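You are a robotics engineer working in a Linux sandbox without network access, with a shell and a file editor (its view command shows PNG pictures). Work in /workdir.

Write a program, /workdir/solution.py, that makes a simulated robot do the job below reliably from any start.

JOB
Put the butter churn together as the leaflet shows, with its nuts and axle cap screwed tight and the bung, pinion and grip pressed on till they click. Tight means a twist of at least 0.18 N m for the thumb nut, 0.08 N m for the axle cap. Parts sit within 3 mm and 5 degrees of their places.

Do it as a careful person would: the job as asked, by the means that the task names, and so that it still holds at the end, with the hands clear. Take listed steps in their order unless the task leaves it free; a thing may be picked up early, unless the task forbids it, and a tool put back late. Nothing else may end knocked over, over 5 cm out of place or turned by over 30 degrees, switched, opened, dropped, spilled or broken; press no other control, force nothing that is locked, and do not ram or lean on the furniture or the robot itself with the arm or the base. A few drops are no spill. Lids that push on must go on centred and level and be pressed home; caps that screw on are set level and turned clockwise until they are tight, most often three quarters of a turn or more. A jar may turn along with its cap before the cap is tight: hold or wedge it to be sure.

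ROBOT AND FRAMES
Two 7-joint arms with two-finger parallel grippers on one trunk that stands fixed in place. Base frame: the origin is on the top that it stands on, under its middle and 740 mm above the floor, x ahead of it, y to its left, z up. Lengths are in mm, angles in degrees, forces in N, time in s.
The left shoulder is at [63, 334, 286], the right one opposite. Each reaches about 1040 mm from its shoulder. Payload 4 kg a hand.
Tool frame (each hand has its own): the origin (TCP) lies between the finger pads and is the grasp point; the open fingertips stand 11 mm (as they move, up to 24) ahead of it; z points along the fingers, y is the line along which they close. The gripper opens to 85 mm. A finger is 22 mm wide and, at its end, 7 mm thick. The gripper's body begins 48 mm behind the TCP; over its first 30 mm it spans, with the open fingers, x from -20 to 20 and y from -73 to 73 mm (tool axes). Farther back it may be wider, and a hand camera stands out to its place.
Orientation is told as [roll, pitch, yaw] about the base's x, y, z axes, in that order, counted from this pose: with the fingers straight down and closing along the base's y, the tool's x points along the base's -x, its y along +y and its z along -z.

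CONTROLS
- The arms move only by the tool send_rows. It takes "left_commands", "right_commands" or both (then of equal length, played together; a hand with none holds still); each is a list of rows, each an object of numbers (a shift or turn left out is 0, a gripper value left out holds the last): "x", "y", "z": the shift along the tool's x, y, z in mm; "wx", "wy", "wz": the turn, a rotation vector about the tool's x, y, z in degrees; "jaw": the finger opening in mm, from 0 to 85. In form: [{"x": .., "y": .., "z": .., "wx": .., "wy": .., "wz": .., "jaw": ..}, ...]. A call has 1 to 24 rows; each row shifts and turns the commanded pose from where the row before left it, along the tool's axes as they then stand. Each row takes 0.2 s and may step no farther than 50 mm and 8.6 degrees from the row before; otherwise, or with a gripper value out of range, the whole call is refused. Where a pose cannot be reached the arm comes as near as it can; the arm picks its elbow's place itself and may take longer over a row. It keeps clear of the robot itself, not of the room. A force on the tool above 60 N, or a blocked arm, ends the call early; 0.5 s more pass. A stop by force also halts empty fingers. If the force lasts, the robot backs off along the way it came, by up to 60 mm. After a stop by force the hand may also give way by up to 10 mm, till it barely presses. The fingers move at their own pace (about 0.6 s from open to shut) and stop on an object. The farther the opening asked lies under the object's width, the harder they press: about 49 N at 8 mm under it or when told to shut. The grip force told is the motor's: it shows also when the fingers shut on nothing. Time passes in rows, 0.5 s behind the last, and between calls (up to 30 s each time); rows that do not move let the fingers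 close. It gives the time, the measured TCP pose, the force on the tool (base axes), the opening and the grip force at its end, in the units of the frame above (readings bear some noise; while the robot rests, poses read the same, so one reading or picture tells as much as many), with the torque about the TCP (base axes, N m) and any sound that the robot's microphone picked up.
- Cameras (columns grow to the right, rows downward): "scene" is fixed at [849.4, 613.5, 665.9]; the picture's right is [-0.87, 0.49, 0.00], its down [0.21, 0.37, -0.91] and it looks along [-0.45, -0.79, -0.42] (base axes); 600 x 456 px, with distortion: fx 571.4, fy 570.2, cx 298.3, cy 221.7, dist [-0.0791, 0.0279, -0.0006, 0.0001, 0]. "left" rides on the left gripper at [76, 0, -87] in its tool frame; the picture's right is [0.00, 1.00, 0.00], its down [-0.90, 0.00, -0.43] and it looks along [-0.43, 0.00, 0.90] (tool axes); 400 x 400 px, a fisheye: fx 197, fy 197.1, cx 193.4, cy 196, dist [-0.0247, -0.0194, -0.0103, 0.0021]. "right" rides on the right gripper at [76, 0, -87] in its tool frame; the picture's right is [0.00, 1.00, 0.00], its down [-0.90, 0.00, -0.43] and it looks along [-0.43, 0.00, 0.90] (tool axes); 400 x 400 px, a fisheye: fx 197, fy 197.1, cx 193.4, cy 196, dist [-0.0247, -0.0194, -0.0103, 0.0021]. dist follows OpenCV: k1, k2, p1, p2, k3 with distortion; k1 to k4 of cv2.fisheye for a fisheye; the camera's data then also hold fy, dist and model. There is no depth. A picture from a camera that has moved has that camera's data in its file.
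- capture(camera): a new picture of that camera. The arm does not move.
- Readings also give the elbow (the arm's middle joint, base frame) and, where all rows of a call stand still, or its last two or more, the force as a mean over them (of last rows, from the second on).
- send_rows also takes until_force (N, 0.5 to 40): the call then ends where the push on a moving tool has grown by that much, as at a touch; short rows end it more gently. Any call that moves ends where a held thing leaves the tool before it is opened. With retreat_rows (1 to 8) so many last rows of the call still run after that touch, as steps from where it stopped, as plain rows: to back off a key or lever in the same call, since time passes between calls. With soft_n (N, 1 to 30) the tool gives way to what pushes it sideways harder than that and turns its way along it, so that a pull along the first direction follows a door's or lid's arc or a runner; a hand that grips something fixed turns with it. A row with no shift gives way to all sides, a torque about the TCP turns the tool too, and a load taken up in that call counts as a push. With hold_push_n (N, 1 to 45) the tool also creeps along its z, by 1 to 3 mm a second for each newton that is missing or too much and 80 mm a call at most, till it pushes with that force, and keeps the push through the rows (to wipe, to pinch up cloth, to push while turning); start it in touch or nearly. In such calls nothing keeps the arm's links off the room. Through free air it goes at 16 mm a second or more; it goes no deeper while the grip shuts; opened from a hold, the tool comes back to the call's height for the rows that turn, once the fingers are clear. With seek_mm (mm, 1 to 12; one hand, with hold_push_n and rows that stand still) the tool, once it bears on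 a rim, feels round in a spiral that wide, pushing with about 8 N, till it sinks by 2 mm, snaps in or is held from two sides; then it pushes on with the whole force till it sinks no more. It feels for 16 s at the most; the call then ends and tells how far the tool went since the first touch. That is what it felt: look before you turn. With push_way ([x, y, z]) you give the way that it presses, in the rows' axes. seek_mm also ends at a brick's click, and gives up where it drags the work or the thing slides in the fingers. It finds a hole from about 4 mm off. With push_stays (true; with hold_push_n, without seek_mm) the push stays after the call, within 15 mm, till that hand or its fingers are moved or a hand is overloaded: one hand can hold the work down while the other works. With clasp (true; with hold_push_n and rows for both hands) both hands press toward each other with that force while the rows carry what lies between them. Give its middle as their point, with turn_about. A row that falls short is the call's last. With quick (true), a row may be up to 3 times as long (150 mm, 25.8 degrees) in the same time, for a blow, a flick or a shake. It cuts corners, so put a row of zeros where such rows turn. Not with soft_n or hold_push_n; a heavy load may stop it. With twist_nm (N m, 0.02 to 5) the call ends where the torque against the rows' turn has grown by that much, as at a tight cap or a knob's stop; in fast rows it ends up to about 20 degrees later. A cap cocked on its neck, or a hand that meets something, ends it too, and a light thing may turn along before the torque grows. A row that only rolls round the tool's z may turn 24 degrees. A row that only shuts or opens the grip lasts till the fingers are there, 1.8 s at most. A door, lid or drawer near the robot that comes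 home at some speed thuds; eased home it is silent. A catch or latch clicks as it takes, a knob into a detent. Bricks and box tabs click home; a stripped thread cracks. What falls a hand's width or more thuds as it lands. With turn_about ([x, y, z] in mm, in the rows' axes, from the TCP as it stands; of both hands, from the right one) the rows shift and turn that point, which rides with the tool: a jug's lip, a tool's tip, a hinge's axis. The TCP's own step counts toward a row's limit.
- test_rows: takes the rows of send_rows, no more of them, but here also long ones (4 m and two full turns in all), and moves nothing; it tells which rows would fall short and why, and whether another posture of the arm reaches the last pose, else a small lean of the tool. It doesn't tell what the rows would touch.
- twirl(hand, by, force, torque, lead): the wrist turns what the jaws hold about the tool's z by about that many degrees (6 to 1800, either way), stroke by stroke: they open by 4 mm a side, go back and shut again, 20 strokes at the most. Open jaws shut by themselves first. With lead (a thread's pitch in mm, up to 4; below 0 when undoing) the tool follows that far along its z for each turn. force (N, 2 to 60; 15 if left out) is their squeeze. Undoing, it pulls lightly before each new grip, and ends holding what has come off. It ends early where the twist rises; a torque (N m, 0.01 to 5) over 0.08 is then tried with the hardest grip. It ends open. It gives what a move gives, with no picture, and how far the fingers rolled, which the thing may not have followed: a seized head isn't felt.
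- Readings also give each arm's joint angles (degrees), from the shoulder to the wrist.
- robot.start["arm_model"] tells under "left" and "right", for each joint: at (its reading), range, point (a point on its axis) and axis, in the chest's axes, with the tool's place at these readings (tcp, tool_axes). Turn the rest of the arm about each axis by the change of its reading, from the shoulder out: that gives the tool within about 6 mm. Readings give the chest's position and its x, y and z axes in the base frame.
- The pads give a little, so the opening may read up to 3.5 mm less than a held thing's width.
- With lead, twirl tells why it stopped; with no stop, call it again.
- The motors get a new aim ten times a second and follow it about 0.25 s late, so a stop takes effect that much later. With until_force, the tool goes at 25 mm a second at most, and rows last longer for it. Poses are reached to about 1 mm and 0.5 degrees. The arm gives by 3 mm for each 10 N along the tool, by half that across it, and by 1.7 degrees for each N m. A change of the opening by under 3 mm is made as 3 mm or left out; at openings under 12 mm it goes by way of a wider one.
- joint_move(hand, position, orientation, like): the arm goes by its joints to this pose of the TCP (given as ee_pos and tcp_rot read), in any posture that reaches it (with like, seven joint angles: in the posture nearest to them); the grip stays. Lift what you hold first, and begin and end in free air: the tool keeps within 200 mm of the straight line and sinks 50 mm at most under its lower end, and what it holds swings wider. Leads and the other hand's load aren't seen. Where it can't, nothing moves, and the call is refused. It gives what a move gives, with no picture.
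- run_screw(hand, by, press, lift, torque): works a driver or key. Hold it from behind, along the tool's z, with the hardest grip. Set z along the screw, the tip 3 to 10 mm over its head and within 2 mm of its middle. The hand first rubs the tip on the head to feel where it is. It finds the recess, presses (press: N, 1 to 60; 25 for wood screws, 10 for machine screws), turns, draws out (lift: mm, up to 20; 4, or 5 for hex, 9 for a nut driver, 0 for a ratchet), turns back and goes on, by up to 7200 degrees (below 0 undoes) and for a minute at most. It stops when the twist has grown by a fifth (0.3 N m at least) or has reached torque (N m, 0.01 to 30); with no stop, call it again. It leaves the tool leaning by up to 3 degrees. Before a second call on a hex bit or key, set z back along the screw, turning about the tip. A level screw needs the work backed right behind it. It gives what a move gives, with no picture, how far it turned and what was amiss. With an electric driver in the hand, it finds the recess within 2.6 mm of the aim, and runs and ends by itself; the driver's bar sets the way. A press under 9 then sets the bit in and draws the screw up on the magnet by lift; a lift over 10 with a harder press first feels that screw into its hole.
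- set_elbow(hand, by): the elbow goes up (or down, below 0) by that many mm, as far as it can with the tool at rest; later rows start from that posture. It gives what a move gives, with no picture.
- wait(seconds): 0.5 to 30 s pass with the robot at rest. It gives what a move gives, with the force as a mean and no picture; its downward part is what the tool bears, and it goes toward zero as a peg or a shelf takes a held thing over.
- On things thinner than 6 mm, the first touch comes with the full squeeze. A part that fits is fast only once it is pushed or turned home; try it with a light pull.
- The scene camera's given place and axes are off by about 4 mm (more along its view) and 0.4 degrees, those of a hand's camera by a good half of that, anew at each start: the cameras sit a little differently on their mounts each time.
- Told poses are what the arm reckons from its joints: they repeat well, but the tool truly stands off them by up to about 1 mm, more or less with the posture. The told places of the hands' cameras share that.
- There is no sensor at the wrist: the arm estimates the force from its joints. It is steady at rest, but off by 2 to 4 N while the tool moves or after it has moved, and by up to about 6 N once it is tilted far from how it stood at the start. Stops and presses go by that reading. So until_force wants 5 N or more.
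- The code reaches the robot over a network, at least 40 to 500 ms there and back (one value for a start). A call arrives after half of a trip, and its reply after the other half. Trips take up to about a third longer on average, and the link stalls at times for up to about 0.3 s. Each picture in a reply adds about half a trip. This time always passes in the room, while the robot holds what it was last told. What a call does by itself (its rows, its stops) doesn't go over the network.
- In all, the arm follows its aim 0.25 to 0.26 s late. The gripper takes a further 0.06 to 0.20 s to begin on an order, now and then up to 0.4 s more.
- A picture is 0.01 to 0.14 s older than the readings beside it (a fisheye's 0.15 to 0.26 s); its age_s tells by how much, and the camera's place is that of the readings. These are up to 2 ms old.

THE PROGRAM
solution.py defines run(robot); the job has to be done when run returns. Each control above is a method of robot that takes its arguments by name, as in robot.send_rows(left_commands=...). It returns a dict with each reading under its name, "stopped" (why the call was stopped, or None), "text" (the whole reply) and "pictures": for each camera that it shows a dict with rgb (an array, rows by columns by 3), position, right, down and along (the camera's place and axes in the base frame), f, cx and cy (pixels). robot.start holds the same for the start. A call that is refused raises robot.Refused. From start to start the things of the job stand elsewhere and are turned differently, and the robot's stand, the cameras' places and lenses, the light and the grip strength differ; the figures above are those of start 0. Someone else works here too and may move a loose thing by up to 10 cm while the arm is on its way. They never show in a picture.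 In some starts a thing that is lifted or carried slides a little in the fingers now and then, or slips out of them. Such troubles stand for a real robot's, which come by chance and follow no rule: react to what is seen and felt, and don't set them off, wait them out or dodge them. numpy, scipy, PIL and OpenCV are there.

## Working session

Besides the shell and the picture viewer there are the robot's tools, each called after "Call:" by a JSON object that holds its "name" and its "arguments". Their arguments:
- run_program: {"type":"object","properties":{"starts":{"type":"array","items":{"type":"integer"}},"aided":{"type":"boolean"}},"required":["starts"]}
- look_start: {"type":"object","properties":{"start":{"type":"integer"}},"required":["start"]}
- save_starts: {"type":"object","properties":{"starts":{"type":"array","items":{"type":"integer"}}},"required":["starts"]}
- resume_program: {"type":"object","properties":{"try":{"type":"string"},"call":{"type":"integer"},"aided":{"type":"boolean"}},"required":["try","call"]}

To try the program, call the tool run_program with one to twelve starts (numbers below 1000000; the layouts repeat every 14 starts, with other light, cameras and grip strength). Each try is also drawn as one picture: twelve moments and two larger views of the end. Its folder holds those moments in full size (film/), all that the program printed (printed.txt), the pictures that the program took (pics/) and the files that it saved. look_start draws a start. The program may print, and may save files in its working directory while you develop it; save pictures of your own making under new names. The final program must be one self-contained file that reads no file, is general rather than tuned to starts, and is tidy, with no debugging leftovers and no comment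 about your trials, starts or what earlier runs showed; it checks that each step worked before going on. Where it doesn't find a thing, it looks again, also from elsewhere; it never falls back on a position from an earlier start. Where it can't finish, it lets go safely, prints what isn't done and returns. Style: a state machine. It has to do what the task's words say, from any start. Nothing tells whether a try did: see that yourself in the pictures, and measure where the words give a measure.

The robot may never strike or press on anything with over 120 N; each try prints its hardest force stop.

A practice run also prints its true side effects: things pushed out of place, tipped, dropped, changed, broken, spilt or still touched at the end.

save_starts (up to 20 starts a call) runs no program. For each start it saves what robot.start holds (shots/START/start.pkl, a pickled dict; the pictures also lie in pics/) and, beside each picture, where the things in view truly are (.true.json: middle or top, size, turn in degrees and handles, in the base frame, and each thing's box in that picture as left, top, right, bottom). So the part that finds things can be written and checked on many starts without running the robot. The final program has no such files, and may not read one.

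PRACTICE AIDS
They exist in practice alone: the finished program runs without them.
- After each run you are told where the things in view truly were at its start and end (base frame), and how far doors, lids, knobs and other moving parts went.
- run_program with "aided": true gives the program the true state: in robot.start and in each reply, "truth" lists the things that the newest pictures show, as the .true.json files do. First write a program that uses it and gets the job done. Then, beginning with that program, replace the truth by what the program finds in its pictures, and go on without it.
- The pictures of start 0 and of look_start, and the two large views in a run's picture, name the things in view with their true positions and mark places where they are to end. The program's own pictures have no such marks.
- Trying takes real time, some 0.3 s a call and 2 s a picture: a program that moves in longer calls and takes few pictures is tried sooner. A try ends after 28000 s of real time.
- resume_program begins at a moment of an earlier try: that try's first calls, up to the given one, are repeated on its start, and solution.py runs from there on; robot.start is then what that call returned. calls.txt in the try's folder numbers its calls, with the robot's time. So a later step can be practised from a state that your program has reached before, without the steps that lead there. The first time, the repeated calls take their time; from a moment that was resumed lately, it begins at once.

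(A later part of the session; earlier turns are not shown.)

```bash
cd /workdir && cat dev/src/60_job.py | head -420
```

```text
# ---------------------------------------------------------------- the job

# The least colour score and the least share of edges with which a part counts as found, in the order of the search.
EVIDENCE = {"base": (0.45, 0.3), "wheel": (0.6, 0.35), "bridge": (0.55, 0.35), "rack": (0.42, 0.35), "lid": (0.6, 0.42),
            "jar": (0.0, 0.33), "dasher": (0.0, 0.3), "pillar": (0.0, 0.35), "nut": (0.55, 0.3), "bush": (0.45, 0.3),
            "bung": (0.5, 0.3), "pinion": (0.62, 0.3), "cap": (0.52, 0.3), "grip": (0.6, 0.3)}
PARKED = {"left": Pose(np.array([330.0, 130.0, 330.0]), -35), "right": Pose(np.array([250.0, -620.0, 330.0]), -55)}
LOOKOUTS = {
    "right": [Pose(np.array(point, float), heading) for point, heading in (
        ((161, -520, 290), -62), ((272, -367, 290), -65), ((272, -367, 290), -10), ((272, -367, 290), 45), ((245, -185, 290), 38))],
    "left": [Pose(np.array([190.0, -150.0, 280.0]), heading) for heading in (-60, 0, 40)],
}
VIEW_HEIGHT = 240.0
MOUNT_SPREAD = (3, 3, 3, 0.3, 0.3, 0.3)
TRIES = 6


def area_round(point, reach):
    return tuple((middle - reach, middle + reach) for middle in point[:2])


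class Job:
    """The state machine. Each state is a method that returns the next one."""

    def __init__(self, robot):
        self.link = Link(robot)
        self.left, self.right = Arm(self.link, "left"), Arm(self.link, "right")
        self.arm = self.left
        self.steps = list(LEAFLET)
        self.loose, self.churn = [], {}
        self.part, self.clearing, self.felt_home = None, False, False
        self.troubles = self.turnings = 0
        self.blocked, self.dismissed, self.final_lean = [], [], 0.0

    def run(self):
        state = self.survey
        while state:
            try:
                state = state()
            except Trouble as trouble:
                print(f"{state.__name__}: {trouble}")
                self.troubles += 1
                state = self.recover if self.troubles <= TRIES else self.finish if state != self.finish else None
        if self.steps:
            print("not done:", ", ".join(step.kind for step in self.steps))

    @property
    def step(self):
        return self.steps[0]

    @property
    def base(self):
        return self.churn["base"]

    @property
    def rack(self):
        return next((body for body in self.loose if body.kind == "rack"), None)

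    def scene(self, without=None):
        return [body for body in (*self.loose, *self.churn.values()) if body is not without]

    def use(self, arm):
        """Gets the other arm out of the way."""
        if arm is not self.arm:
            self.arm.travel(PARKED[self.arm.hand])
            self.arm = arm

    def target(self, z):
        return level(self.churn[self.step.onto].at(self.step.spot), z)

    def entry(self, z):
        """Where the part first has to go onto the churn."""
        onto, spot, _ = self.step.guide or (self.step.onto, self.step.spot, None)
        return level(self.churn[onto].at(spot), z)

    def over_its_spot(self, part):
        return part and not self.clearing and part.origin[2] > 15 and span(part.origin, self.target(0)) < 12

    # ------------------------------------------------------------ seeing

    def look_round(self):
        """Pictures of the whole table, from other places after each trouble."""
        sights = []
        for pose in LOOKOUTS[self.arm.hand]:
            self.arm.travel(pose.moved(min(self.troubles, 1) * 25 * unit(137 * self.troubles)))
            sights.append(self.arm.look())
        return sights

    def look_over(self, point):
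        """Two pictures of a place, from the left and from the right."""
        arm, sights = self.arm, []
        outward = arm.azimuth(point)
        above = arm.around(outward, max(span(point, arm.shoulder), 140), VIEW_HEIGHT)
        for heading in sorted((outward - 55, outward + 55), key=lambda heading: abs(heading - arm.pose.heading)):
            arm.travel(Pose(above, heading), jaw=60)
            sights.append(arm.look())
        return sights

    def candidates(self, kind, sights, area):
        """Where a part may be, on the table or on the rack, as (colour score, body)."""
        found, rack = [] if kind in SOCKETS else search(sights, kind, area), self.rack
        if rack and kind in SOCKETS:
            found += [(1.0, standing(kind, rack.at(spot, RACK_FOOT[kind]))) for spot in SOCKETS[kind]]
        elif rack and kind in RACK_FOOT:
            found += search(sights, kind, area_round(rack.origin, 100), RACK_FOOT[kind])
        return [(score, body) for score, body in found
                if all(other.clearance(body.at(MIDDLE, 5)[None])[0] > 4 for other in self.scene())]

    def locate(self, kind, sights, area=TABLE):
        """Adds the likeliest part of a kind that is not yet known to the loose parts."""
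        least_score, least_shown = EVIDENCE[kind]
        found = [(score, measure(sights, body, self.scene()), body)
                 for score, body in self.candidates(kind, sights, area) if score > least_score]
        found = [(score + 2 * shown, body) for score, shown, body in found if shown > least_shown]
        if found:
            self.loose.append(max(found, key=lambda entry: entry[0])[1])

    def support(self, point):
        """The point of the table or the rack that is under a point."""
        on_rack = self.rack and self.rack.clearance(level(point)[None])[0] < 0
        return level(point, 10.5 if on_rack else 0)

    def locate_fallen(self, kind, sights):
        """The likeliest part of a kind that is not yet known, whichever way up it is, or None."""
        found = [(score, body) for score, body in search_fallen(sights, kind, OWN_TABLE, self.support)
                 if score > 0.35 and all(span(body.middle, point) > 15 for point in self.dismissed)
                 and all(other.clearance(self.support(body.middle)[None] + 14 * UP)[0] > 4 for other in self.scene())]
        found = [(score, *measure_fallen(sights, body, self.scene(), self.support)) for score, body in found[:6]]
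        return max(found, key=lambda entry: entry[0] + 2 * entry[1])[2] if found else None

    def missing(self):
        """The kinds of the parts that are still needed and whose place is not known."""
        needed = Counter(["rack", *(step.kind for step in self.steps)]) - Counter(body.kind for body in self.loose)
        return sorted(needed.elements(), key=list(EVIDENCE).index)

    def calibrate(self, sights):
        """Learns how the camera sits on the hand from parts that are seen from several sides."""
        marks = [body for body in self.scene() if body.kind in ("base", "wheel", "bridge")]
        for _ in range(2):
            fit(sights, {body: {"x": 5, "y": 5, "yaw": 3, "swell": 0.3} for body in marks}, self.scene(),
                mount_spread=MOUNT_SPREAD)

    def track(self, sights, also=(), reach=4.0):
        """Measures the base anew, and looks for it nearby if it has been moved. What stands on it goes with it."""
        base, scene = self.base, [*self.scene(self.base), *also]
        found = [replace(base)]
        shown = [measure(sights, found[0], scene, reach)]
        if shown[0] < 0.5:
            found += [replace(body, solids=base.solids) for _, body in search(sights, "base", area_round(base.origin, 120))]
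            shown += [measure(sights, body, scene) - 0.03 for body in found[1:]]
        if max(shown) < 0.38:
            raise Trouble("the base is not to be seen")
        moved, origin = found[np.argmax(shown)], base.origin
        turned = turn(0, 0, moved.yaw - base.yaw)
        for body in self.churn.values():
            body.origin, body.axes = moved.origin + turned @ (body.origin - origin), turned @ body.axes

    def confirm(self, part, sights, reach=20.0, rise=0.0):
        """Measures a part that should be within reach of where it is believed to be."""
        least_score, least_shown = EVIDENCE[part.kind]
        score, found = 1.0, part
        if part.kind not in SOCKETS:
            score, found = search(sights, part.kind, area_round(part.origin, reach), part.origin[2], part.yaw)[0]
        if span(found.origin, part.origin) > 4:
            part.origin = found.origin
        if score < 0.6 * least_score or measure(sights, part, self.scene(), 6, rise) < least_shown:
            part.origin = level(part.origin)
            raise Trouble(f"the {part.kind} is not where it should be")

    def regard(self, sight):
        """Measures how the held part hangs in the fingers. It may have slid down between them."""
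        arm, part = self.arm, self.arm.part
        slid = replace(part)
        sweep([sight], slid, self.scene(), {"z": (10, 0.5)})
        spreads = {"x": 1, "swell": 0.2}
        if slid.origin[2] < part.origin[2] - 3.5:
            part.origin, spreads["z"] = slid.origin, 2
        fit([sight], {part: spreads}, self.scene(), turn(0, 0, arm.pose.heading))
        arm.take_hold(part, arm.axes)

    # ------------------------------------------------------------ getting ready

    def survey(self):
        self.use(self.right)
        sights = self.look_round()
        self.loose = []
        for kind in ("base", "wheel", "bridge"):
            self.locate(kind, sights)
        if not self.loose or self.loose[0].kind != "base":
            raise Trouble("the base is not to be seen")
        self.churn["base"] = self.loose.pop(0)
        self.arm.travel(Pose(level(self.base.origin, VIEW_HEIGHT), self.base.yaw))
        sights.append(self.arm.look())
        self.calibrate(sights)
        for kind in self.missing():
            self.locate(kind, sights)
        return self.next_step

    def find(self):
        """Looks for what is missing, where the last part was and all over the table. It may have fallen over."""
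        self.use(self.right)
        kind = self.step.kind
        sights = (self.look_over(self.part.origin) if self.part else []) + self.look_round()
        if self.rack and measure(sights, self.rack, self.scene()) < EVIDENCE["rack"][1]:
            self.loose = [body for body in self.loose if body.kind != "rack" and body.kind not in RACK_FOOT]
        for other in self.missing():
            if other != kind or kind in SOCKETS or kind not in TILTS:
                self.locate(other, sights)
        found = kind in TILTS and kind in self.missing() and self.locate_fallen(kind, sights)
        if found:
            self.part = found
            return self.inspect
        if all(part.kind != kind for part in self.loose):
            raise Trouble(f"the {kind} is not to be seen")
        return self.choose

    def make_room(self):
        """The base stands too near the right arm's column. Parts that lie in its way forward are set aside."""
        self.use(self.right)
        pulled = standing("base", self.base.at((pull_needed(self.base, self.right) + 3, 0)), self.base.yaw)
        for part in self.loose:
            if part.kind in GRASPS and pulled.clearance(part.origin[None])[0] < max(radius_of(part.kind) + 4, 32):
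                self.part, self.clearing = part, True
                return self.take
        return self.pull_base

    def pull_base(self):
        """Draws the base forward with shut fingers inside its ring."""
        arm = self.arm
        arm.travel(Pose(self.base.at((40, 0), 200), self.base.yaw, 22), jaw=0)
        self.track([arm.look()])
        pull, forward = pull_needed(self.base, arm), self.base.axes[:, 0]
        above = Pose(self.base.at((40, 0), 190), self.base.yaw, 22)
        arm.settle(above, 1)
        arm.lower(130, 5)
        arm.settle(above.moved(-131 * UP), 1)
        if not arm.lower(18) or abs(arm.point[2] - 46.7) > 3.5:
            raise Trouble("the fingers did not get into the base's ring")
        start, gone = arm.point, 0.0
        for _ in range(9):
            if gone < pull + 6:
                arm.shift(forward * min(10, pull + 9 - gone), 4)
                gone = (arm.point - start) @ forward
        self.base.origin = self.base.origin + forward * max(gone - 6, 0)
        arm.shift(4 * UP - 15 * forward, 6)
        arm.go(Pose(self.base.at((40, 0), 70), above.heading, 22))
        arm.travel(Pose(level(self.base.origin, VIEW_HEIGHT), self.base.yaw), jaw=40)
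        self.track([arm.look()], reach=10)
        if pull_needed(self.base, arm) > max(pull - 3, 2):
            raise Trouble("the base did not come forward")
        return self.next_step

    # ------------------------------------------------------------ taking a part

    def next_step(self):
        if not self.steps:
            return self.finish
        return self.find if self.step.kind in self.missing() else self.choose

    def choose(self):
        """Picks the part that is easiest to take. One that cannot be held as the step needs is first set aside."""
        self.clearing = self.felt_home = self.link.clicked = False
        if self.troubles >= TRIES:
            return self.finish
        if self.step.kind == "jar" and self.troubles < TRIES - 2 and pull_needed(self.base, self.right) > 2:
            return self.make_room
        self.use(self.left if self.step.kind == "jar" else self.right)
        if not self.arm.mount.any():
            self.calibrate(self.look_round())
        parts = [part for part in self.loose if part.kind == self.step.kind]
        plans = [(plan_grasp(self.arm, part, self.scene(part), self.step.leans), part) for part in parts]
        plans = [(plan[0], part) for plan, part in plans if plan]
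        self.clearing = not plans
        self.troubles += self.clearing
        self.part = min(plans, key=lambda entry: entry[0])[1] if plans else parts[0]
        return self.take

    def take(self):
        """Measures a part from two sides, grips it and lifts it clear."""
        arm, part, grasp = self.arm, self.part, GRASPS[self.part.kind]
        self.loose.remove(part)
        plan = plan_grasp(arm, part, self.scene(), CLEARING_LEANS if self.clearing else self.step.leans, self.blocked)
        if not plan:
            raise Trouble(f"there is no room to grip the {part.kind}")
        pose = plan[1]
        arm.travel(side_view(level(pose.point, VIEW_HEIGHT), pose.heading), jaw=grasp.opening)
        sights = [arm.look()]
        self.confirm(part, sights)
        arm.travel(grasp.over(part, pose).at_least(VIEW_HEIGHT))
        self.descend(grasp.over(part, pose))
        sights.append(arm.look())
        self.confirm(part, sights[1:])
        perched = replace(part)
        if self.troubles and part.origin[2] > 5:
            measure(sights, perched, self.scene(), 5, 7)
        if abs(perched.origin[2] - part.origin[2]) > 3:
            part.origin = perched.origin
        measure(sights, part, self.scene(), 10)
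        self.grip(part, pose)
        arm.rise(45 if part.kind == "pillar" else 25, 8)
        return self.set_aside if self.clearing else self.carry

    def descend(self, pose, allowed=0.0):
        """Takes the open hand down to a pose. A touch counts as trouble unless it is within the last few mm."""
        arm = self.arm
        if arm.lower(arm.point[2] - pose.point[2], 5, 10) and arm.point[2] > pose.point[2] + allowed:
            self.blocked.append(pose)
            raise Trouble(f"the hand met something over the {self.part.kind}")

    def grip_at(self, pose, over):
        """Goes down from over a part and shuts the fingers."""
        self.arm.settle(over, 1)
        self.descend(pose.moved(2 * UP), 2)
        self.arm.settle(pose, 0.6)
        self.arm.jaw(0)

    def grip(self, part, pose):
        """Grips a standing part. The fingers centre it between them, and square the bridge to them."""
        arm, grasp = self.arm, GRASPS[part.kind]
        over = grasp.over(part, pose)
        self.grip_at(grasp.pose(part.origin, over.heading, over.lean), over)
        if abs(arm.opening - grasp.width) > 2.5:
            raise Trouble(f"the fingers read {arm.opening} mm on the {part.kind}")
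        pose = arm.pose
        if part.kind == "bridge":
            part.axes = turn(0, 0, pose.heading)
        across = unit(pose.heading + 90)
        part.origin = part.origin + across * ((pose.point - part.origin) @ across - grasp.spot[1])
        arm.take_hold(part, pose.axes)

    def set_aside(self):
        arm, part = self.arm, self.arm.part
        spot = free_spots(arm, part, self.scene())[0]
        pose = arm.pose_for(spot + 8 * UP, arm.azimuth(spot))
        arm.travel(pose)
        arm.settle(pose, 1)
        arm.lower(14)
        arm.let_go(GRASPS[part.kind].opening)
        self.loose.append(standing(part.kind, level(part.origin), part.yaw))
        arm.rise(50)
        return self.next_step

    # ------------------------------------------------------------ a part that may have fallen over

    def inspect(self):
        """Looks closely, from three sides, which way up a part is."""
        arm, kind, middle, sights = self.arm, self.step.kind, self.part.middle, []
        outward = arm.azimuth(middle)
        for heading in sorted(outward + np.array([-70, 0, 70]), key=lambda heading: abs(heading - arm.pose.heading)):
            above = Pose(arm.around(outward, max(span(middle, arm.shoulder), 140), VIEW_HEIGHT), heading)
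            poses = [above.moved(UP * (z - VIEW_HEIGHT)) for z in np.arange(2 * middle[2] + 60, VIEW_HEIGHT, 15)]
            arm.travel(above, jaw=60)
            self.descend(next((pose for pose in poses if within_reach(arm, pose) and room_for(pose, 60, self.scene() + FENCES) > 18), above))
            sights.append(arm.look())
        score, part = search_fallen(sights, kind, area_round(middle, 20), self.support)[0]
        shown, self.part = measure_fallen(sights, part, self.scene(), self.support)
        if score < 0.35 or shown < 0.3:
            self.dismissed.append(middle)
            raise Trouble(f"what was seen at {middle.round()} is no {kind}")
        if self.part.tilt > 1:
            return self.pick_up
        self.loose.append(standing(kind, self.part.origin))
        return self.next_step

    def pick_up(self):
        """Grips a fallen part by its waist."""
        arm, kind = self.arm, self.step.kind
        self.turnings += 1
        plan = self.turnings <= TRIES and plan_pinch(arm, self.part, self.scene(), self.blocked)
        if not plan:
            self.dismissed.append(self.part.middle)
            raise Trouble(f"the {kind} has fallen over and cannot be stood up")
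        part, pose, self.final_lean = plan
        self.part = part
        arm.travel(pose.at_least(VIEW_HEIGHT), jaw=pinch_opening(part))
        self.descend(pose.moved(35 * UP))
        self.grip_at(pose, pose.moved(35 * UP))
        if arm.opening < 10:
            raise Trouble(f"the fingers missed the {kind}")
        across = arm.axes[:, 1]
        part.origin = part.origin + across * ((arm.point - waist(part)) @ across)
        arm.take_hold(part, arm.axes)
        arm.rise(25, 8)
        return self.stand_up

    def stand_up(self):
        """Turns the fallen part and sets it down in the open."""
        arm, part = self.arm, self.arm.part
        pose = plan_set_down(arm, self.final_lean, self.scene())
        arm.travel(pose.at_least(VIEW_HEIGHT))
        self.descend(pose.moved(8 * UP))
        arm.settle(pose.moved(8 * UP), 0.6)
        arm.lower(12, 1.5, 6)
        arm.let_go(pinch_opening(part))
        arm.rise(45, 10)
        return self.inspect

    # ------------------------------------------------------------ putting it on

    def placing(self, origin):
        """The pose that holds the part at a place, turned as the leaflet shows."""
        arm = self.arm
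        twist = wrap(arm.pose.heading - arm.part.yaw) if GRASPS[self.step.kind].keyed else 0
        return arm.pose_for(origin, self.base.yaw + self.step.heading + twist)

    def carry(self):
        arm, height = self.arm, self.step.meets + 22
        if self.over_its_spot(arm.part):
            arm.rise(height - arm.part.origin[2], 8)
        elif self.step.kind == "jar":
            return self.thread_jar
        else:
            arm.travel(self.placing(self.entry(height)))
        return self.aim

    def thread_jar(self):
        """The jar goes in sideways, between the rear and the left rod."""
        arm = self.arm
        gap = np.add(REAR_ROD, LEFT_ROD) / 2
        outside = gap + 75 * unit(121)[:2]
```

```bash
cd /workdir && sed -n 420,600p dev/src/60_job.py; cat dev/src/55_fallen.py
```

```text
        outside = gap + 75 * unit(121)[:2]
        start = self.base.at(outside, 50)
        arm.rise(50 - arm.part.origin[2])
        for point in (np.array([start[0], max(arm.part.origin[1], start[1]), 50]), start):
            arm.go(self.placing(point), 25)
        self.track([arm.look()], [arm.part])
        arm.settle(self.placing(self.base.at(outside, 50)), 1)
        for spot in (gap, MIDDLE):
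            if arm.go(self.placing(self.base.at(spot, 50)), 5, until_force=9):
                arm.go(self.placing(self.base.at(outside, 50)), 10)
                raise Trouble("the jar met a rod")
        return self.aim

    def aim(self):
        """Measures the churn and the held part in one picture, and sets the part right over its place."""
        arm, sight = self.arm, self.arm.look()
        self.track([sight], [arm.part])
        self.regard(sight)
        over = self.placing(self.entry(self.step.meets + 9))
        arm.go(over, 10)
        arm.settle(over)
        return self.insert

    def insert(self):
        arm, step = self.arm, self.step
        if step.guide:
            self.ease_down(step.guide[2])
        arm.settle(self.placing(self.target(arm.part.origin[2])))
        self.ease_down(step.rests)
        self.felt_home = not (step.pressed or step.torque)
        return self.press if step.pressed else self.screw if step.torque else self.release

    def ease_down(self, height):
        """Lowers the part to a height. Where it catches on an edge, it is eased over it."""
        arm, kind = self.arm, self.step.kind

        def look_again():
            self.regard(arm.look())

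        def wiggle():
            pivot = (arm.part.at(REAR_ROD if kind == "bridge" else MIDDLE) - arm.point) @ arm.axes
            swings = [{"wz": way * (0.4 if kind == "bridge" else 1.2)} for way in [1] * 4 + [-1] * 8 + [1] * 4]
            arm.push(8, [{}] * 2 + swings, turn_about=pivot.tolist())

        remedies = [functools.partial(arm.push, 8), look_again]
        for width in (1.5, 2.5, 4):
            remedies += [wiggle] * (kind in ("bridge", "wheel")) + [functools.partial(arm.push, 8, seek_mm=width)]
        while arm.part.origin[2] > height - 2:
            arm.lower(arm.part.origin[2] - height + 4)
            if arm.part.origin[2] < height + 3:
                return
            if not remedies:
                raise Trouble(f"the {kind} stays {arm.part.origin[2] - height:.0f} mm too high")
            remedies.pop(0)()

    def bear_down(self, limit):
        """Presses harder and harder till a click is heard or the fingers have sunk below a limit, then eases off."""
        arm = self.arm
        down = dict(zip(ROW_KEYS, (-1.5 * UP @ arm.axes).tolist()))
        start, sent, idle = arm.point[2], 0.0, arm.read("ft_force")[2]
        while not self.link.clicked and arm.read("ft_force")[2] - idle < 48 and arm.point[2] > limit and sent < 40:
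            arm.send([down, {}])
            sent += 1.5
        arm.rise(max(sent - (start - arm.point[2]), 0), 5)
        self.felt_home = self.link.clicked

    def press(self):
        self.bear_down(self.arm.point[2] - (self.part.origin[2] - self.step.home) - 4)
        return self.release if self.felt_home else self.press_on_top

    def press_on_top(self):
        """The part slid in the fingers before it clicked, so the shut fingers press on its top."""
        arm, step = self.arm, self.step
        tall = self.part.top - self.part.origin[2] + fingertip(0)
        over = Pose(self.target(step.rests + tall + 8), arm.pose.heading)
        arm.let_go(GRASPS[step.kind].opening)
        arm.go(over, 10)
        arm.jaw(0)
        arm.settle(over)
        arm.lower(12)
        self.bear_down(step.home + tall - 4)
        return self.release

    def screw(self):
        arm, step = self.arm, self.step
        arm.push(6)
        arm.part = None
        for _ in range(5):
            stopped = self.link.call("twirl", hand=arm.hand, by=720, force=25, torque=step.torque, lead=1.25)["stopped"]
            if stopped:
                self.felt_home = "torque" in stopped
                break
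        return self.release

    def release(self):
        arm = self.arm
        arm.let_go(GRASPS[self.step.kind].opening)
        arm.rise(VIEW_HEIGHT - arm.point[2] if arm is self.right else 45, 15)
        return self.check

    def check(self):
        """Looks from two sides whether the part sits at its place, and makes it part of the churn."""
        self.use(self.right)
        step, part = self.step, self.part
        sights = self.look_over(self.target(0))
        part.origin, part.axes = self.target(step.home), self.base.axes
        self.track(sights, [part])
        part.origin = self.target(step.home)
        self.confirm(part, sights, 6, 0 if self.felt_home and not step.torque else 8)
        off, high = span(part.origin, self.target(0)), part.origin[2] - step.home
        askew = abs(wrap(part.yaw - self.base.yaw)) if step.kind in FREE_TO_TURN else 0
        if high < 3:
            part.origin = level(part.origin, step.home)
        if not self.felt_home or high > 3 or max(off, askew) > (3 if self.troubles > 1 else 2.5):
            print(f"the {step.kind} is not right yet ({high:.1f} mm high, {off:.1f} mm aside, {askew:.1f} degrees askew)")
            return self.regrip
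        if step.kind in WITH_PLAY:
            self.churn[step.kind] = part
        else:
            self.base.solids += tuple(solid.shifted(*step.spot, step.home) for solid in part.solids)
        movers = [body for body in self.churn.values() if body.kind in ("dasher", *FREE_TO_TURN)]
        if movers:
            fit(sights, {body: {"x": 1.5, "y": 1.5, "yaw": 2, "swell": 0.2} for body in movers}, self.scene())
        self.steps.pop(0)
        self.part, self.troubles, self.turnings, self.blocked, self.dismissed = None, 0, 0, [], []
        return self.next_step

    def regrip(self):
        """Takes hold of a part that is on the churn but not right yet."""
        step, part, grasp = self.step, self.part, GRASPS[self.step.kind]
        self.troubles += 1
        if self.troubles >= TRIES:
            return self.finish
        self.use(self.left if step.kind == "jar" else self.right)
        pose = Pose(part.origin, self.base.yaw + step.heading, step.leans[0])
        self.arm.travel(grasp.over(part, pose), jaw=grasp.opening)
        self.grip(part, pose)
        return self.insert

    # ------------------------------------------------------------ trouble and the end

    def recover(self):
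        arm = self.arm
        if arm.part and arm.part.solids is WHOLE.get(arm.part.kind):
            return self.stand_up
        if arm.part and self.troubles < TRIES:
            self.clearing |= self.troubles == TRIES // 2 and arm.part.kind not in ("jar", *SOCKETS)
            return self.set_aside if self.clearing else self.carry
        if arm.part:
            return self.set_aside if arm is self.right else self.finish
        if self.part:
            arm.let_go(max(arm.opening, GRASPS[self.part.kind].opening))
        arm.go(arm.pose.at_least(VIEW_HEIGHT), 20)
        if not self.churn:
            return self.survey
        if self.over_its_spot(self.part):
            return self.check
        return self.find if self.missing() else self.next_step

    def finish(self):
        """Sets down what the hand still holds, and takes the hand away."""
        arm = self.arm
        if arm.part:
            arm.lower(arm.part.origin[2] + 4)
        arm.let_go(min(arm.opening + 16, 85))
        arm.travel(PARKED[arm.hand])
        return None


def run(robot):
    Job(robot).run()
# ---------------------------------------------------------------- turning up what has fallen over

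LEANS_AT_TABLE = (-55, -40, -20, -10, 0, 10, 20, 35)
# Beyond these fences stand things that the program does not measure.
FENCES = [Body("fence", np.zeros(3), np.eye(3), (bar(*ends, 400, 0, height),))
          for ends, height in ((((-210, -900), (-210, 400)), 350), (((-400, 200), (700, 200)), 170))]


def waist(part):
    """Where a fallen part is gripped."""
    widest = part.solids[0]
    return part.at(MIDDLE, 95 if part.kind == "pillar" else (widest.low + widest.high) / 2)


def pinch(part, heading, lean, swing):
    """The pose with the part's waist well between the pads, and the fingertips clear of what it rests on. As far as
    can be, they also stay clear of the table once the lean has changed by the swing."""
    aside, deep = box(np.arange(-9, 10), np.arange(0, 9), (0,)).T[:2]
    merit = np.minimum(deep, 11 - abs(aside))
    for change, weight in ((0, 3), (swing, 0.25)):
        cos, sin, _ = unit(lean + change)
        height = waist(resting(part.kind, np.zeros(3), part.tilt - abs(change), 0))[2]
        merit = merit - weight * np.maximum(11 * abs(sin) - aside * sin + deep * cos + 1.2 - height, 0)
    best, pose = np.argmax(merit), Pose(waist(part), heading, lean)
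    return pose.moved(-pose.axes @ (aside[best], 0, fingertip(2 * part.solids[0].radius) - deep[best]))


def pinch_opening(part):
    return 2 * part.solids[0].radius + 14


def within_reach(arm, pose):
    """Whether the arm can come straight down to a pose."""
    return all(arm.reaches(pose.at_least(z)) for z in (0, 60, 120, 180, 240))


def plan_pinch(arm, part, obstacles, blocked):
    """The fallen part, the pose in which to grip it and the lean at which to set it down, or None. The hand turns it
    up by about a right angle at most, round the line along which it closes. Without room for that, it only moves it."""
    views = [part]
    if part.kind == "pillar":
        views.append(replace(part, origin=part.at(MIDDLE, part.length), axes=part.axes @ turn(180, 0, 0)))
    elif part.tilt > 179:
        views = [replace(part, axes=turn(0, 0, yaw) @ part.axes) for yaw in range(0, 360, 15)]
    least, most = (-90, 55) if part.kind == "pillar" else (LEANS_AT_TABLE[0], LEANS_AT_TABLE[-1])
    outward, best = arm.azimuth(part.middle), None
    for view, side, lean in itertools.product(views, (-1, 1), LEANS_AT_TABLE):
        swing = side * round(view.tilt if view.tilt < 110 else 90)
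        swing *= least <= lean + swing <= most
        pose = pinch(view, outward + wrap(view.yaw + 90 + 90 * side - outward), lean, swing)
        if within_reach(arm, pose):
            rooms = gaps(pose, pinch_opening(part), obstacles + FENCES)
            cost = 3 * np.maximum(12 - rooms, 0).sum() + 0.05 * abs(lean) + 25 * (not swing) + likeness(pose, blocked)
            if rooms.min() > 1.5 and (best is None or cost < best[0]):
                best = cost, view, pose, lean + swing
    return best and best[1:]


def plan_set_down(arm, lean, obstacles):
    """The pose that sets the held part down at a lean, where the hand has room to turn it further."""
    def touching(spot, heading):
        axes = Pose(spot, heading, lean).axes
        held = replace(arm.part, origin=axes @ arm.hold[0], axes=axes @ arm.hold[1])
        lowest = min(held.lowest, (hand_points(arm.width) @ axes[2]).min())
        return Pose(spot - level(held.middle, lowest), heading, lean)

    best = None
    for spot, roll in itertools.product(free_spots(arm, arm.part, obstacles)[:450:3], (-90, 90, -60, 60)):
        heading = arm.azimuth(spot) + roll
        poses = [Pose(spot + 8 * UP, heading, other) for other in (LEANS_AT_TABLE[0], 0, LEANS_AT_TABLE[-1])]
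        poses = [touching(spot, heading)] + [pose.moved(-fingertip(0) * pose.axes[:, 2]) for pose in poses]
        if all(within_reach(arm, pose) for pose in poses):
            room = min(room_for(pose, pinch_opening(arm.part), obstacles + FENCES) for pose in poses)
            if best is None or room > best[0]:
                best = room, poses[0]
            if room > 18:
                break
    return best[1]
```

```bash
cd /workdir && cat dev/src/40_arm.py dev/src/50_plan.py
```

```text
# ---------------------------------------------------------------- arms

CRUISE = 215.0  # Whatever hangs no lower than this passes over everything on the table.
ROW_KEYS = ("x", "y", "z", "wx", "wy", "wz")


class Trouble(Exception):
    """A step did not go as it should."""


@dataclass(frozen=True)
class Pose:
    """A place of the TCP. The heading is the way from it to the hand's camera; the lean tips the wrist that way."""
    point: np.ndarray
    heading: float
    lean: float = 0.0

    @property
    def axes(self):
        return turn(0, 0, self.heading) @ turn(180, 0, 0) @ turn(0, -self.lean, 0)

    def moved(self, shift):
        return replace(self, point=self.point + shift)

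    def at_least(self, z):
        return self.moved(UP * max(z - self.point[2], 0))


class Link:
    """Calls the robot, and keeps its newest readings and whether it heard a click."""

    def __init__(self, robot):
        self.robot, self.readings, self.clicked = robot, robot.start, False

    def call(self, control, **arguments):
        try:
            reply = getattr(self.robot, control)(**arguments)
        except self.robot.Refused as refusal:
            raise Trouble(f"{control} was refused: {refusal}") from refusal
        if control != "capture":
            self.readings = reply
            heard = [line for line in reply["text"].splitlines() if line.startswith("heard")]
            self.clicked |= any(word in line for line in heard for word in ("snap", "click"))
        return reply


class Arm:
    """One arm, with the part that it holds. `hold` is that part's origin and axes in the tool's frame."""

    def __init__(self, link, hand):
        self.link, self.hand = link, hand
        self.side = 1 if hand == "left" else -1
        self.shoulder = np.array([60.0, 330.0 * self.side, 286.0])
        self.mount = np.zeros(6)
        self.part = self.hold = self.width = None

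    def read(self, name):
        return np.array(self.link.readings[f"{self.hand}_{name}"], float)

    @property
    def point(self):
        return self.read("ee_pos")

    @property
    def axes(self):
        return Rotation.from_euler("xyz", self.read("tcp_rot"), degrees=True).as_matrix() @ turn(0, 180, 0)

    @property
    def opening(self):
        return float(self.read("grip_width"))

    @property
    def pose(self):
        about = self.azimuth(self.point) - self.side * self.read("joint angles")[6]
        heading = about + wrap(bearing(self.axes[:, 1]) + 90 - about)
        return Pose(self.point, heading, float(np.degrees(np.arctan2(-self.axes[2, 0], -self.axes[2, 2]))))

    def azimuth(self, point):
        return bearing(point - self.shoulder)

    def around(self, azimuth, radius, z):
        return level(self.shoulder, z) + radius * unit(azimuth)

    def reaches(self, pose):
        wrist = pose.point - 309 * pose.axes[:, 2]
        roll = pose.heading - self.azimuth(pose.point)
        return 246 < np.linalg.norm(wrist - self.shoulder) < 735 and abs(roll) < 135

    def send(self, rows, **options):
        """Plays rows, and tells whether they ended early. Only a stop that was asked for is no trouble."""
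        for first in range(0, len(rows), 24):
            stopped = self.link.call("send_rows", **{f"{self.hand}_commands": rows[first:first + 24]}, **options)["stopped"]
            if self.part:
                self.part.origin, self.part.axes = self.point + self.axes @ self.hold[0], self.axes @ self.hold[1]
                if self.opening < self.width - 3 or "left the tool" in (stopped or ""):
                    lost, self.part = self.part, None
                    raise Trouble(f"the {lost.kind} slipped out of the fingers")
            if stopped and not options:
                raise Trouble(stopped)
            if stopped:
                return True
        return False

    def follow(self, poses, gain=1.0, jaw=None, **options):
        rows, point, axes = [], self.point, self.axes
        for pose in poses:
            step = np.r_[(pose.point - point) @ axes, Rotation.from_matrix(axes.T @ pose.axes).as_rotvec(degrees=True)]
            rows.append({**dict(zip(ROW_KEYS, (gain * step).tolist())), **({} if jaw is None else {"jaw": jaw})})
            point, axes = pose.point, pose.axes
        return self.send(rows, **options)

    def way(self, start, end, pace=35.0, curved=False):
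        """Poses from start to end, along a line or curved round the arm's own column."""
        ends = np.array([(*pose.point, self.azimuth(pose.point), span(pose.point, self.shoulder), pose.heading, pose.lean)
                         for pose in (start, end)])
        change = ends[1] - ends[0]
        swing = np.radians(change[3]) * ends[:, 4].max()
        length = np.linalg.norm((change[2], change[4], swing) if curved else change[:3])
        count = int(max(length / pace, np.hypot(*change[5:]) / 7.5)) + 1
        return [Pose(self.around(row[3], row[4], row[2]) if curved else row[:3], row[5], row[6])
                for row in np.linspace(*ends, count + 1)[1:]]

    def go(self, goal, pace=35.0, **options):
        return self.follow(self.way(self.pose, goal, pace), **options)

    def shift(self, vector, pace, **options):
        """Moves straight by a vector, and tells whether that ended early."""
        count = int(np.linalg.norm(vector) / pace) + 1
        return self.send([dict(zip(ROW_KEYS, (vector @ self.axes / count).tolist()))] * count, **options)

    def rise(self, height, pace=35.0):
        self.shift(UP * height, pace)

    def travel(self, goal, jaw=None):
        """Goes up, over everything, and down to the goal. A hand that leans far travels upright."""
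        hang = max(fingertip(0), np.linalg.norm(self.hold[0]) if self.part else 0)
        start = self.pose
        up, over = start.at_least(CRUISE + hang), goal.at_least(CRUISE + hang)
        stops = [up, over]
        if max(abs(up.lean), abs(over.lean)) > 30:
            stops[1:1] = replace(up, lean=0), replace(over, lean=0)
        legs = [pose for leg in zip(stops, stops[1:]) for pose in self.way(*leg, curved=True)]
        self.follow(self.way(start, up) + legs, jaw=jaw)
        self.follow(self.way(self.pose, over) + self.way(over, goal, 25))

    def settle(self, goal, within=0.4):
        """Creeps up on a pose till the readings agree with it."""
        for _ in range(7):
            miss = goal.point - self.point
            askew = np.degrees(Rotation.from_matrix(self.axes.T @ goal.axes).magnitude())
            if np.hypot(*miss[:2]) < within and abs(miss[2]) < 2 * within and askew < within:
                return
            self.go(goal, 20, gain=0.6 if np.linalg.norm(miss) < 2.5 else 1.0)
        if np.linalg.norm(goal.point - self.point) > 3:
            raise Trouble(f"the {self.hand} hand does not get to {goal.point.round()}")

    def lower(self, depth, pace=2.5, force=7.0):
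        """Goes straight down, and tells whether it touched something."""
        return self.shift(-UP * depth, pace, until_force=force)

    def push(self, force, rows=({},) * 5, **options):
        """Bears straight down with a force."""
        self.send(list(rows), hold_push_n=force, push_way=(-UP @ self.axes).tolist(), **options)

    def jaw(self, opening):
        self.send([{"jaw": opening}])

    def take_hold(self, part, axes):
        self.part, self.width = part, self.opening
        self.hold = (part.origin - self.point) @ axes, axes.T @ part.axes

    def let_go(self, opening):
        self.part = None
        self.jaw(opening)

    def pose_for(self, origin, heading):
        """The pose that stands the held part upright at a place."""
        pose = Pose(origin, heading, -float(np.degrees(np.arcsin(self.hold[1][0, 2]))))
        return pose.moved(-pose.axes @ self.hold[0])

    def look(self):
        self.send([{}])
        picture = self.link.call("capture", camera=self.hand)["pictures"][self.hand]
        return Sight(picture, self.point, self.axes, self.opening, self.mount)
# ---------------------------------------------------------------- grasps and steps

@dataclass(frozen=True)
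class Grasp:
    """How a part is held: the fingertips' height over its foot, the width they meet, how wide they open for it,
    and where they grip, counted along and across the heading. A keyed part is gripped square to its front."""
    tips: float
    width: float
    opening: float
    spot: tuple = (0.0, 0.0)
    keyed: bool = False

    def pose(self, origin, heading, lean=0.0):
        pad = origin + turn(0, 0, heading) @ level(self.spot, self.tips + 8)
        pose = Pose(pad, heading, lean)
        return pose.moved(-pose.axes[:, 2] * (fingertip(self.width) - 8))

    def over(self, part, like):
        """The pose just over a part from which the hand goes down to grip it, turned like another pose."""
        heading = like.heading + wrap(part.yaw - like.heading) if self.keyed else like.heading
        return self.pose(level(part.origin, part.top + 16 - self.tips), heading, like.lean)


GRASPS = {
    "jar": Grasp(67, 5.2, 25, spot=(0, 46.3)), "dasher": Grasp(127, 7.5, 25), "lid": Grasp(12.5, 23.9, 40, keyed=True),
    "bung": Grasp(10, 20.8, 35), "pillar": Grasp(105, 17.9, 33), "bridge": Grasp(2, 16.1, 32, spot=(-30, 0), keyed=True),
    "bush": Grasp(12, 22.1, 36), "nut": Grasp(3.5, 28, 42), "pinion": Grasp(11.5, 19.5, 34),
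    "wheel": Grasp(10.2, 22.1, 34, keyed=True), "cap": Grasp(6, 23.1, 38), "grip": Grasp(20, 19.5, 35),
}


@dataclass(frozen=True)
class Step:
    """A step of the leaflet: a part goes onto a spot of another. The heights are those of its foot where it first
    meets the churn, where it comes to rest, and where it is home after pressing or screwing. A part with a guide
    (part, spot, height) is first slid over that down to the height, and then draws it along to its own spot."""
    kind: str
    onto: str
    spot: tuple
    meets: float
    rests: float
    home: float
    pressed: bool = False
    torque: float = 0.0
    leans: tuple = (0,)
    heading: float = 0.0
    guide: tuple = ()


MIDDLE, CRANK = (0.0, 0.0), (REAR_ROD[0], CRANK_PIN[1])
LEAFLET = (
    Step("jar", "base", MIDDLE, 25, 20, 20),
    Step("dasher", "jar", MIDDLE, 115, 26, 26, leans=(0, 6, 12)),
    Step("lid", "jar", MIDDLE, 175, 109, 109, guide=("dasher", MIDDLE, 126)),
    Step("bung", "lid", FILLER, 129, 129, 122, pressed=True, leans=(0, 5, 10)),
    Step("pillar", "base", REAR_ROD, 192, 20, 20, leans=(12,)),
    Step("pillar", "base", LEFT_ROD, 163, 20, 20, leans=(0, 6, 12)),
    Step("pillar", "base", RIGHT_ROD, 163, 20, 20, leans=(0, 6, 12)),
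    Step("bridge", "base", MIDDLE, 192, 140, 140),
    Step("bush", "base", MIDDLE, 175, 140, 140, leans=(0, 5, 10), guide=("dasher", MIDDLE, 159)),
    Step("nut", "base", LEFT_ROD, 163, 157, 150, torque=0.3),
    Step("nut", "base", RIGHT_ROD, 163, 157, 150, torque=0.3),
    Step("pinion", "base", MIDDLE, 175, 160, 159, pressed=True),
    Step("wheel", "base", REAR_ROD, 192, 159, 159),
    Step("cap", "base", REAR_ROD, 192, 183, 178, torque=0.16),
    Step("grip", "base", CRANK, 183, 168, 167, pressed=True, heading=-50, guide=("wheel", CRANK_PIN, 177)),
)
SOCKETS = {"dasher": (RACK_DASHER,), "pillar": RACK_PILLARS}
RACK_FOOT = {"dasher": 10, "pillar": 10, "bung": 11, "bush": 11}
WITH_PLAY = ("jar", "dasher", "lid", "bung", "wheel", "grip")
FREE_TO_TURN = ("lid", "wheel")
CLEARING_LEANS = (0, 8, 14, 20, 26)
COLUMNS = [Body("column", np.array([60.0, y, 0.0]), np.eye(3), (Drum(56, 0, 400),)) for y in (-330, 330)]


@functools.cache
def hand_points(opening):
    """Points all over the underside of the hand, in the tool's frame."""
    tip, half = fingertip(opening), opening / 2
    slabs = [((-11, 11), (half, half + 7), tip), ((-11, 11), (half, half + 11), tip - 19),
             ((-14, 14), (half, half + 19), tip - 35), ((-20, 20), (0, half + 30), tip - 46), ((-20, 20), (0, 68), -48),
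             ((45, 102), (0, 24), -66), ((-54, 0), (0, 22), -81), ((-30, 0), (0, 54), -125), ((0, 90), (0, 46), -148)]
    points = [box(*(np.linspace(low, high, 2 + int((high - low) / 8)) for low, high in sides), (z,)) for *sides, z in slabs]
    points += [[level(radius * unit(angle), z) for angle in range(0, 181, 10)]
               for radius, z in ((28, -78), (37, -100), (49, -119), (49, -145), (49, -175),
                                 (49, -215), (55, -255), (70, -300))]
    points = np.vstack(points)
    return np.vstack([points, points * (1, -1, 1)])


def gaps(pose, opening, obstacles):
    """How near the hand comes to each thing at a pose."""
    points = pose.point + hand_points(opening) @ pose.axes.T
    return np.array([body.clearance(points).min() for body in obstacles + COLUMNS])


def room_for(pose, opening, obstacles):
    return gaps(pose, opening, obstacles).min()


def likeness(pose, others):
    return sum(max(40 - abs(pose.heading - other.heading) - span(pose.point, other.point), 0) for other in others)


def plan_grasp(arm, part, obstacles, leans, blocked=()):
    """The pose with the most room from which to take a part, with its cost, or None. It shuns blocked poses."""
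    grasp, outward = GRASPS[part.kind], arm.azimuth(part.origin)
    headings = [outward + wrap(part.yaw - outward)] if grasp.keyed else outward + np.arange(-120, 121, 10)
    best = None
    for heading, lean in itertools.product(headings, leans):
        pose = grasp.pose(part.origin, heading, lean)
        room = room_for(pose, grasp.opening, obstacles)
        cost = 2 * max(12 - room, 0) + 0.02 * abs(heading - outward) + 0.5 * abs(lean) + likeness(pose, blocked)
        if arm.reaches(pose) and room > 4 and (best is None or cost < best[0]):
            best = cost, pose
    return best


def side_view(point, heading):
    """A pose at a point that is turned well away from a heading, with the camera away from the arms' columns."""
    poses = [Pose(point, heading + swing) for swing in (-80, 80)]
    return max(poses, key=lambda pose: min(span(point + 90 * unit(pose.heading), column.origin) for column in COLUMNS))


def free_spots(arm, part, obstacles):
    """Places on the table that the arm reaches with its hand upright. The near ones with room all round come first."""
    spots = box(np.arange(200, 421, 10), np.arange(-680, -119, 10), (0,))
    spots = spots[np.linalg.norm(spots - level(arm.shoulder), axis=1) > (285 if part.kind == "bridge" else 255)]
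    room = np.min([body.clearance(spots) - (55 if body.top > 60 else 0) for body in obstacles], axis=0)
    room -= radius_of(part.kind)
    return spots[np.argsort(0.02 * np.linalg.norm(spots - part.origin, axis=1) - np.minimum(room, 32))]


def pull_needed(base, arm):
    """How far the base has to come forward for the arm to work upright over the rear rod and the crank pin."""
    for pull in range(0, 49):
        rod, pin = (span(base.at(np.add(spot, (pull, 0))), arm.shoulder) for spot in (REAR_ROD, CRANK))
        if rod >= 134 and pin >= 120:
            break
    return pull
```

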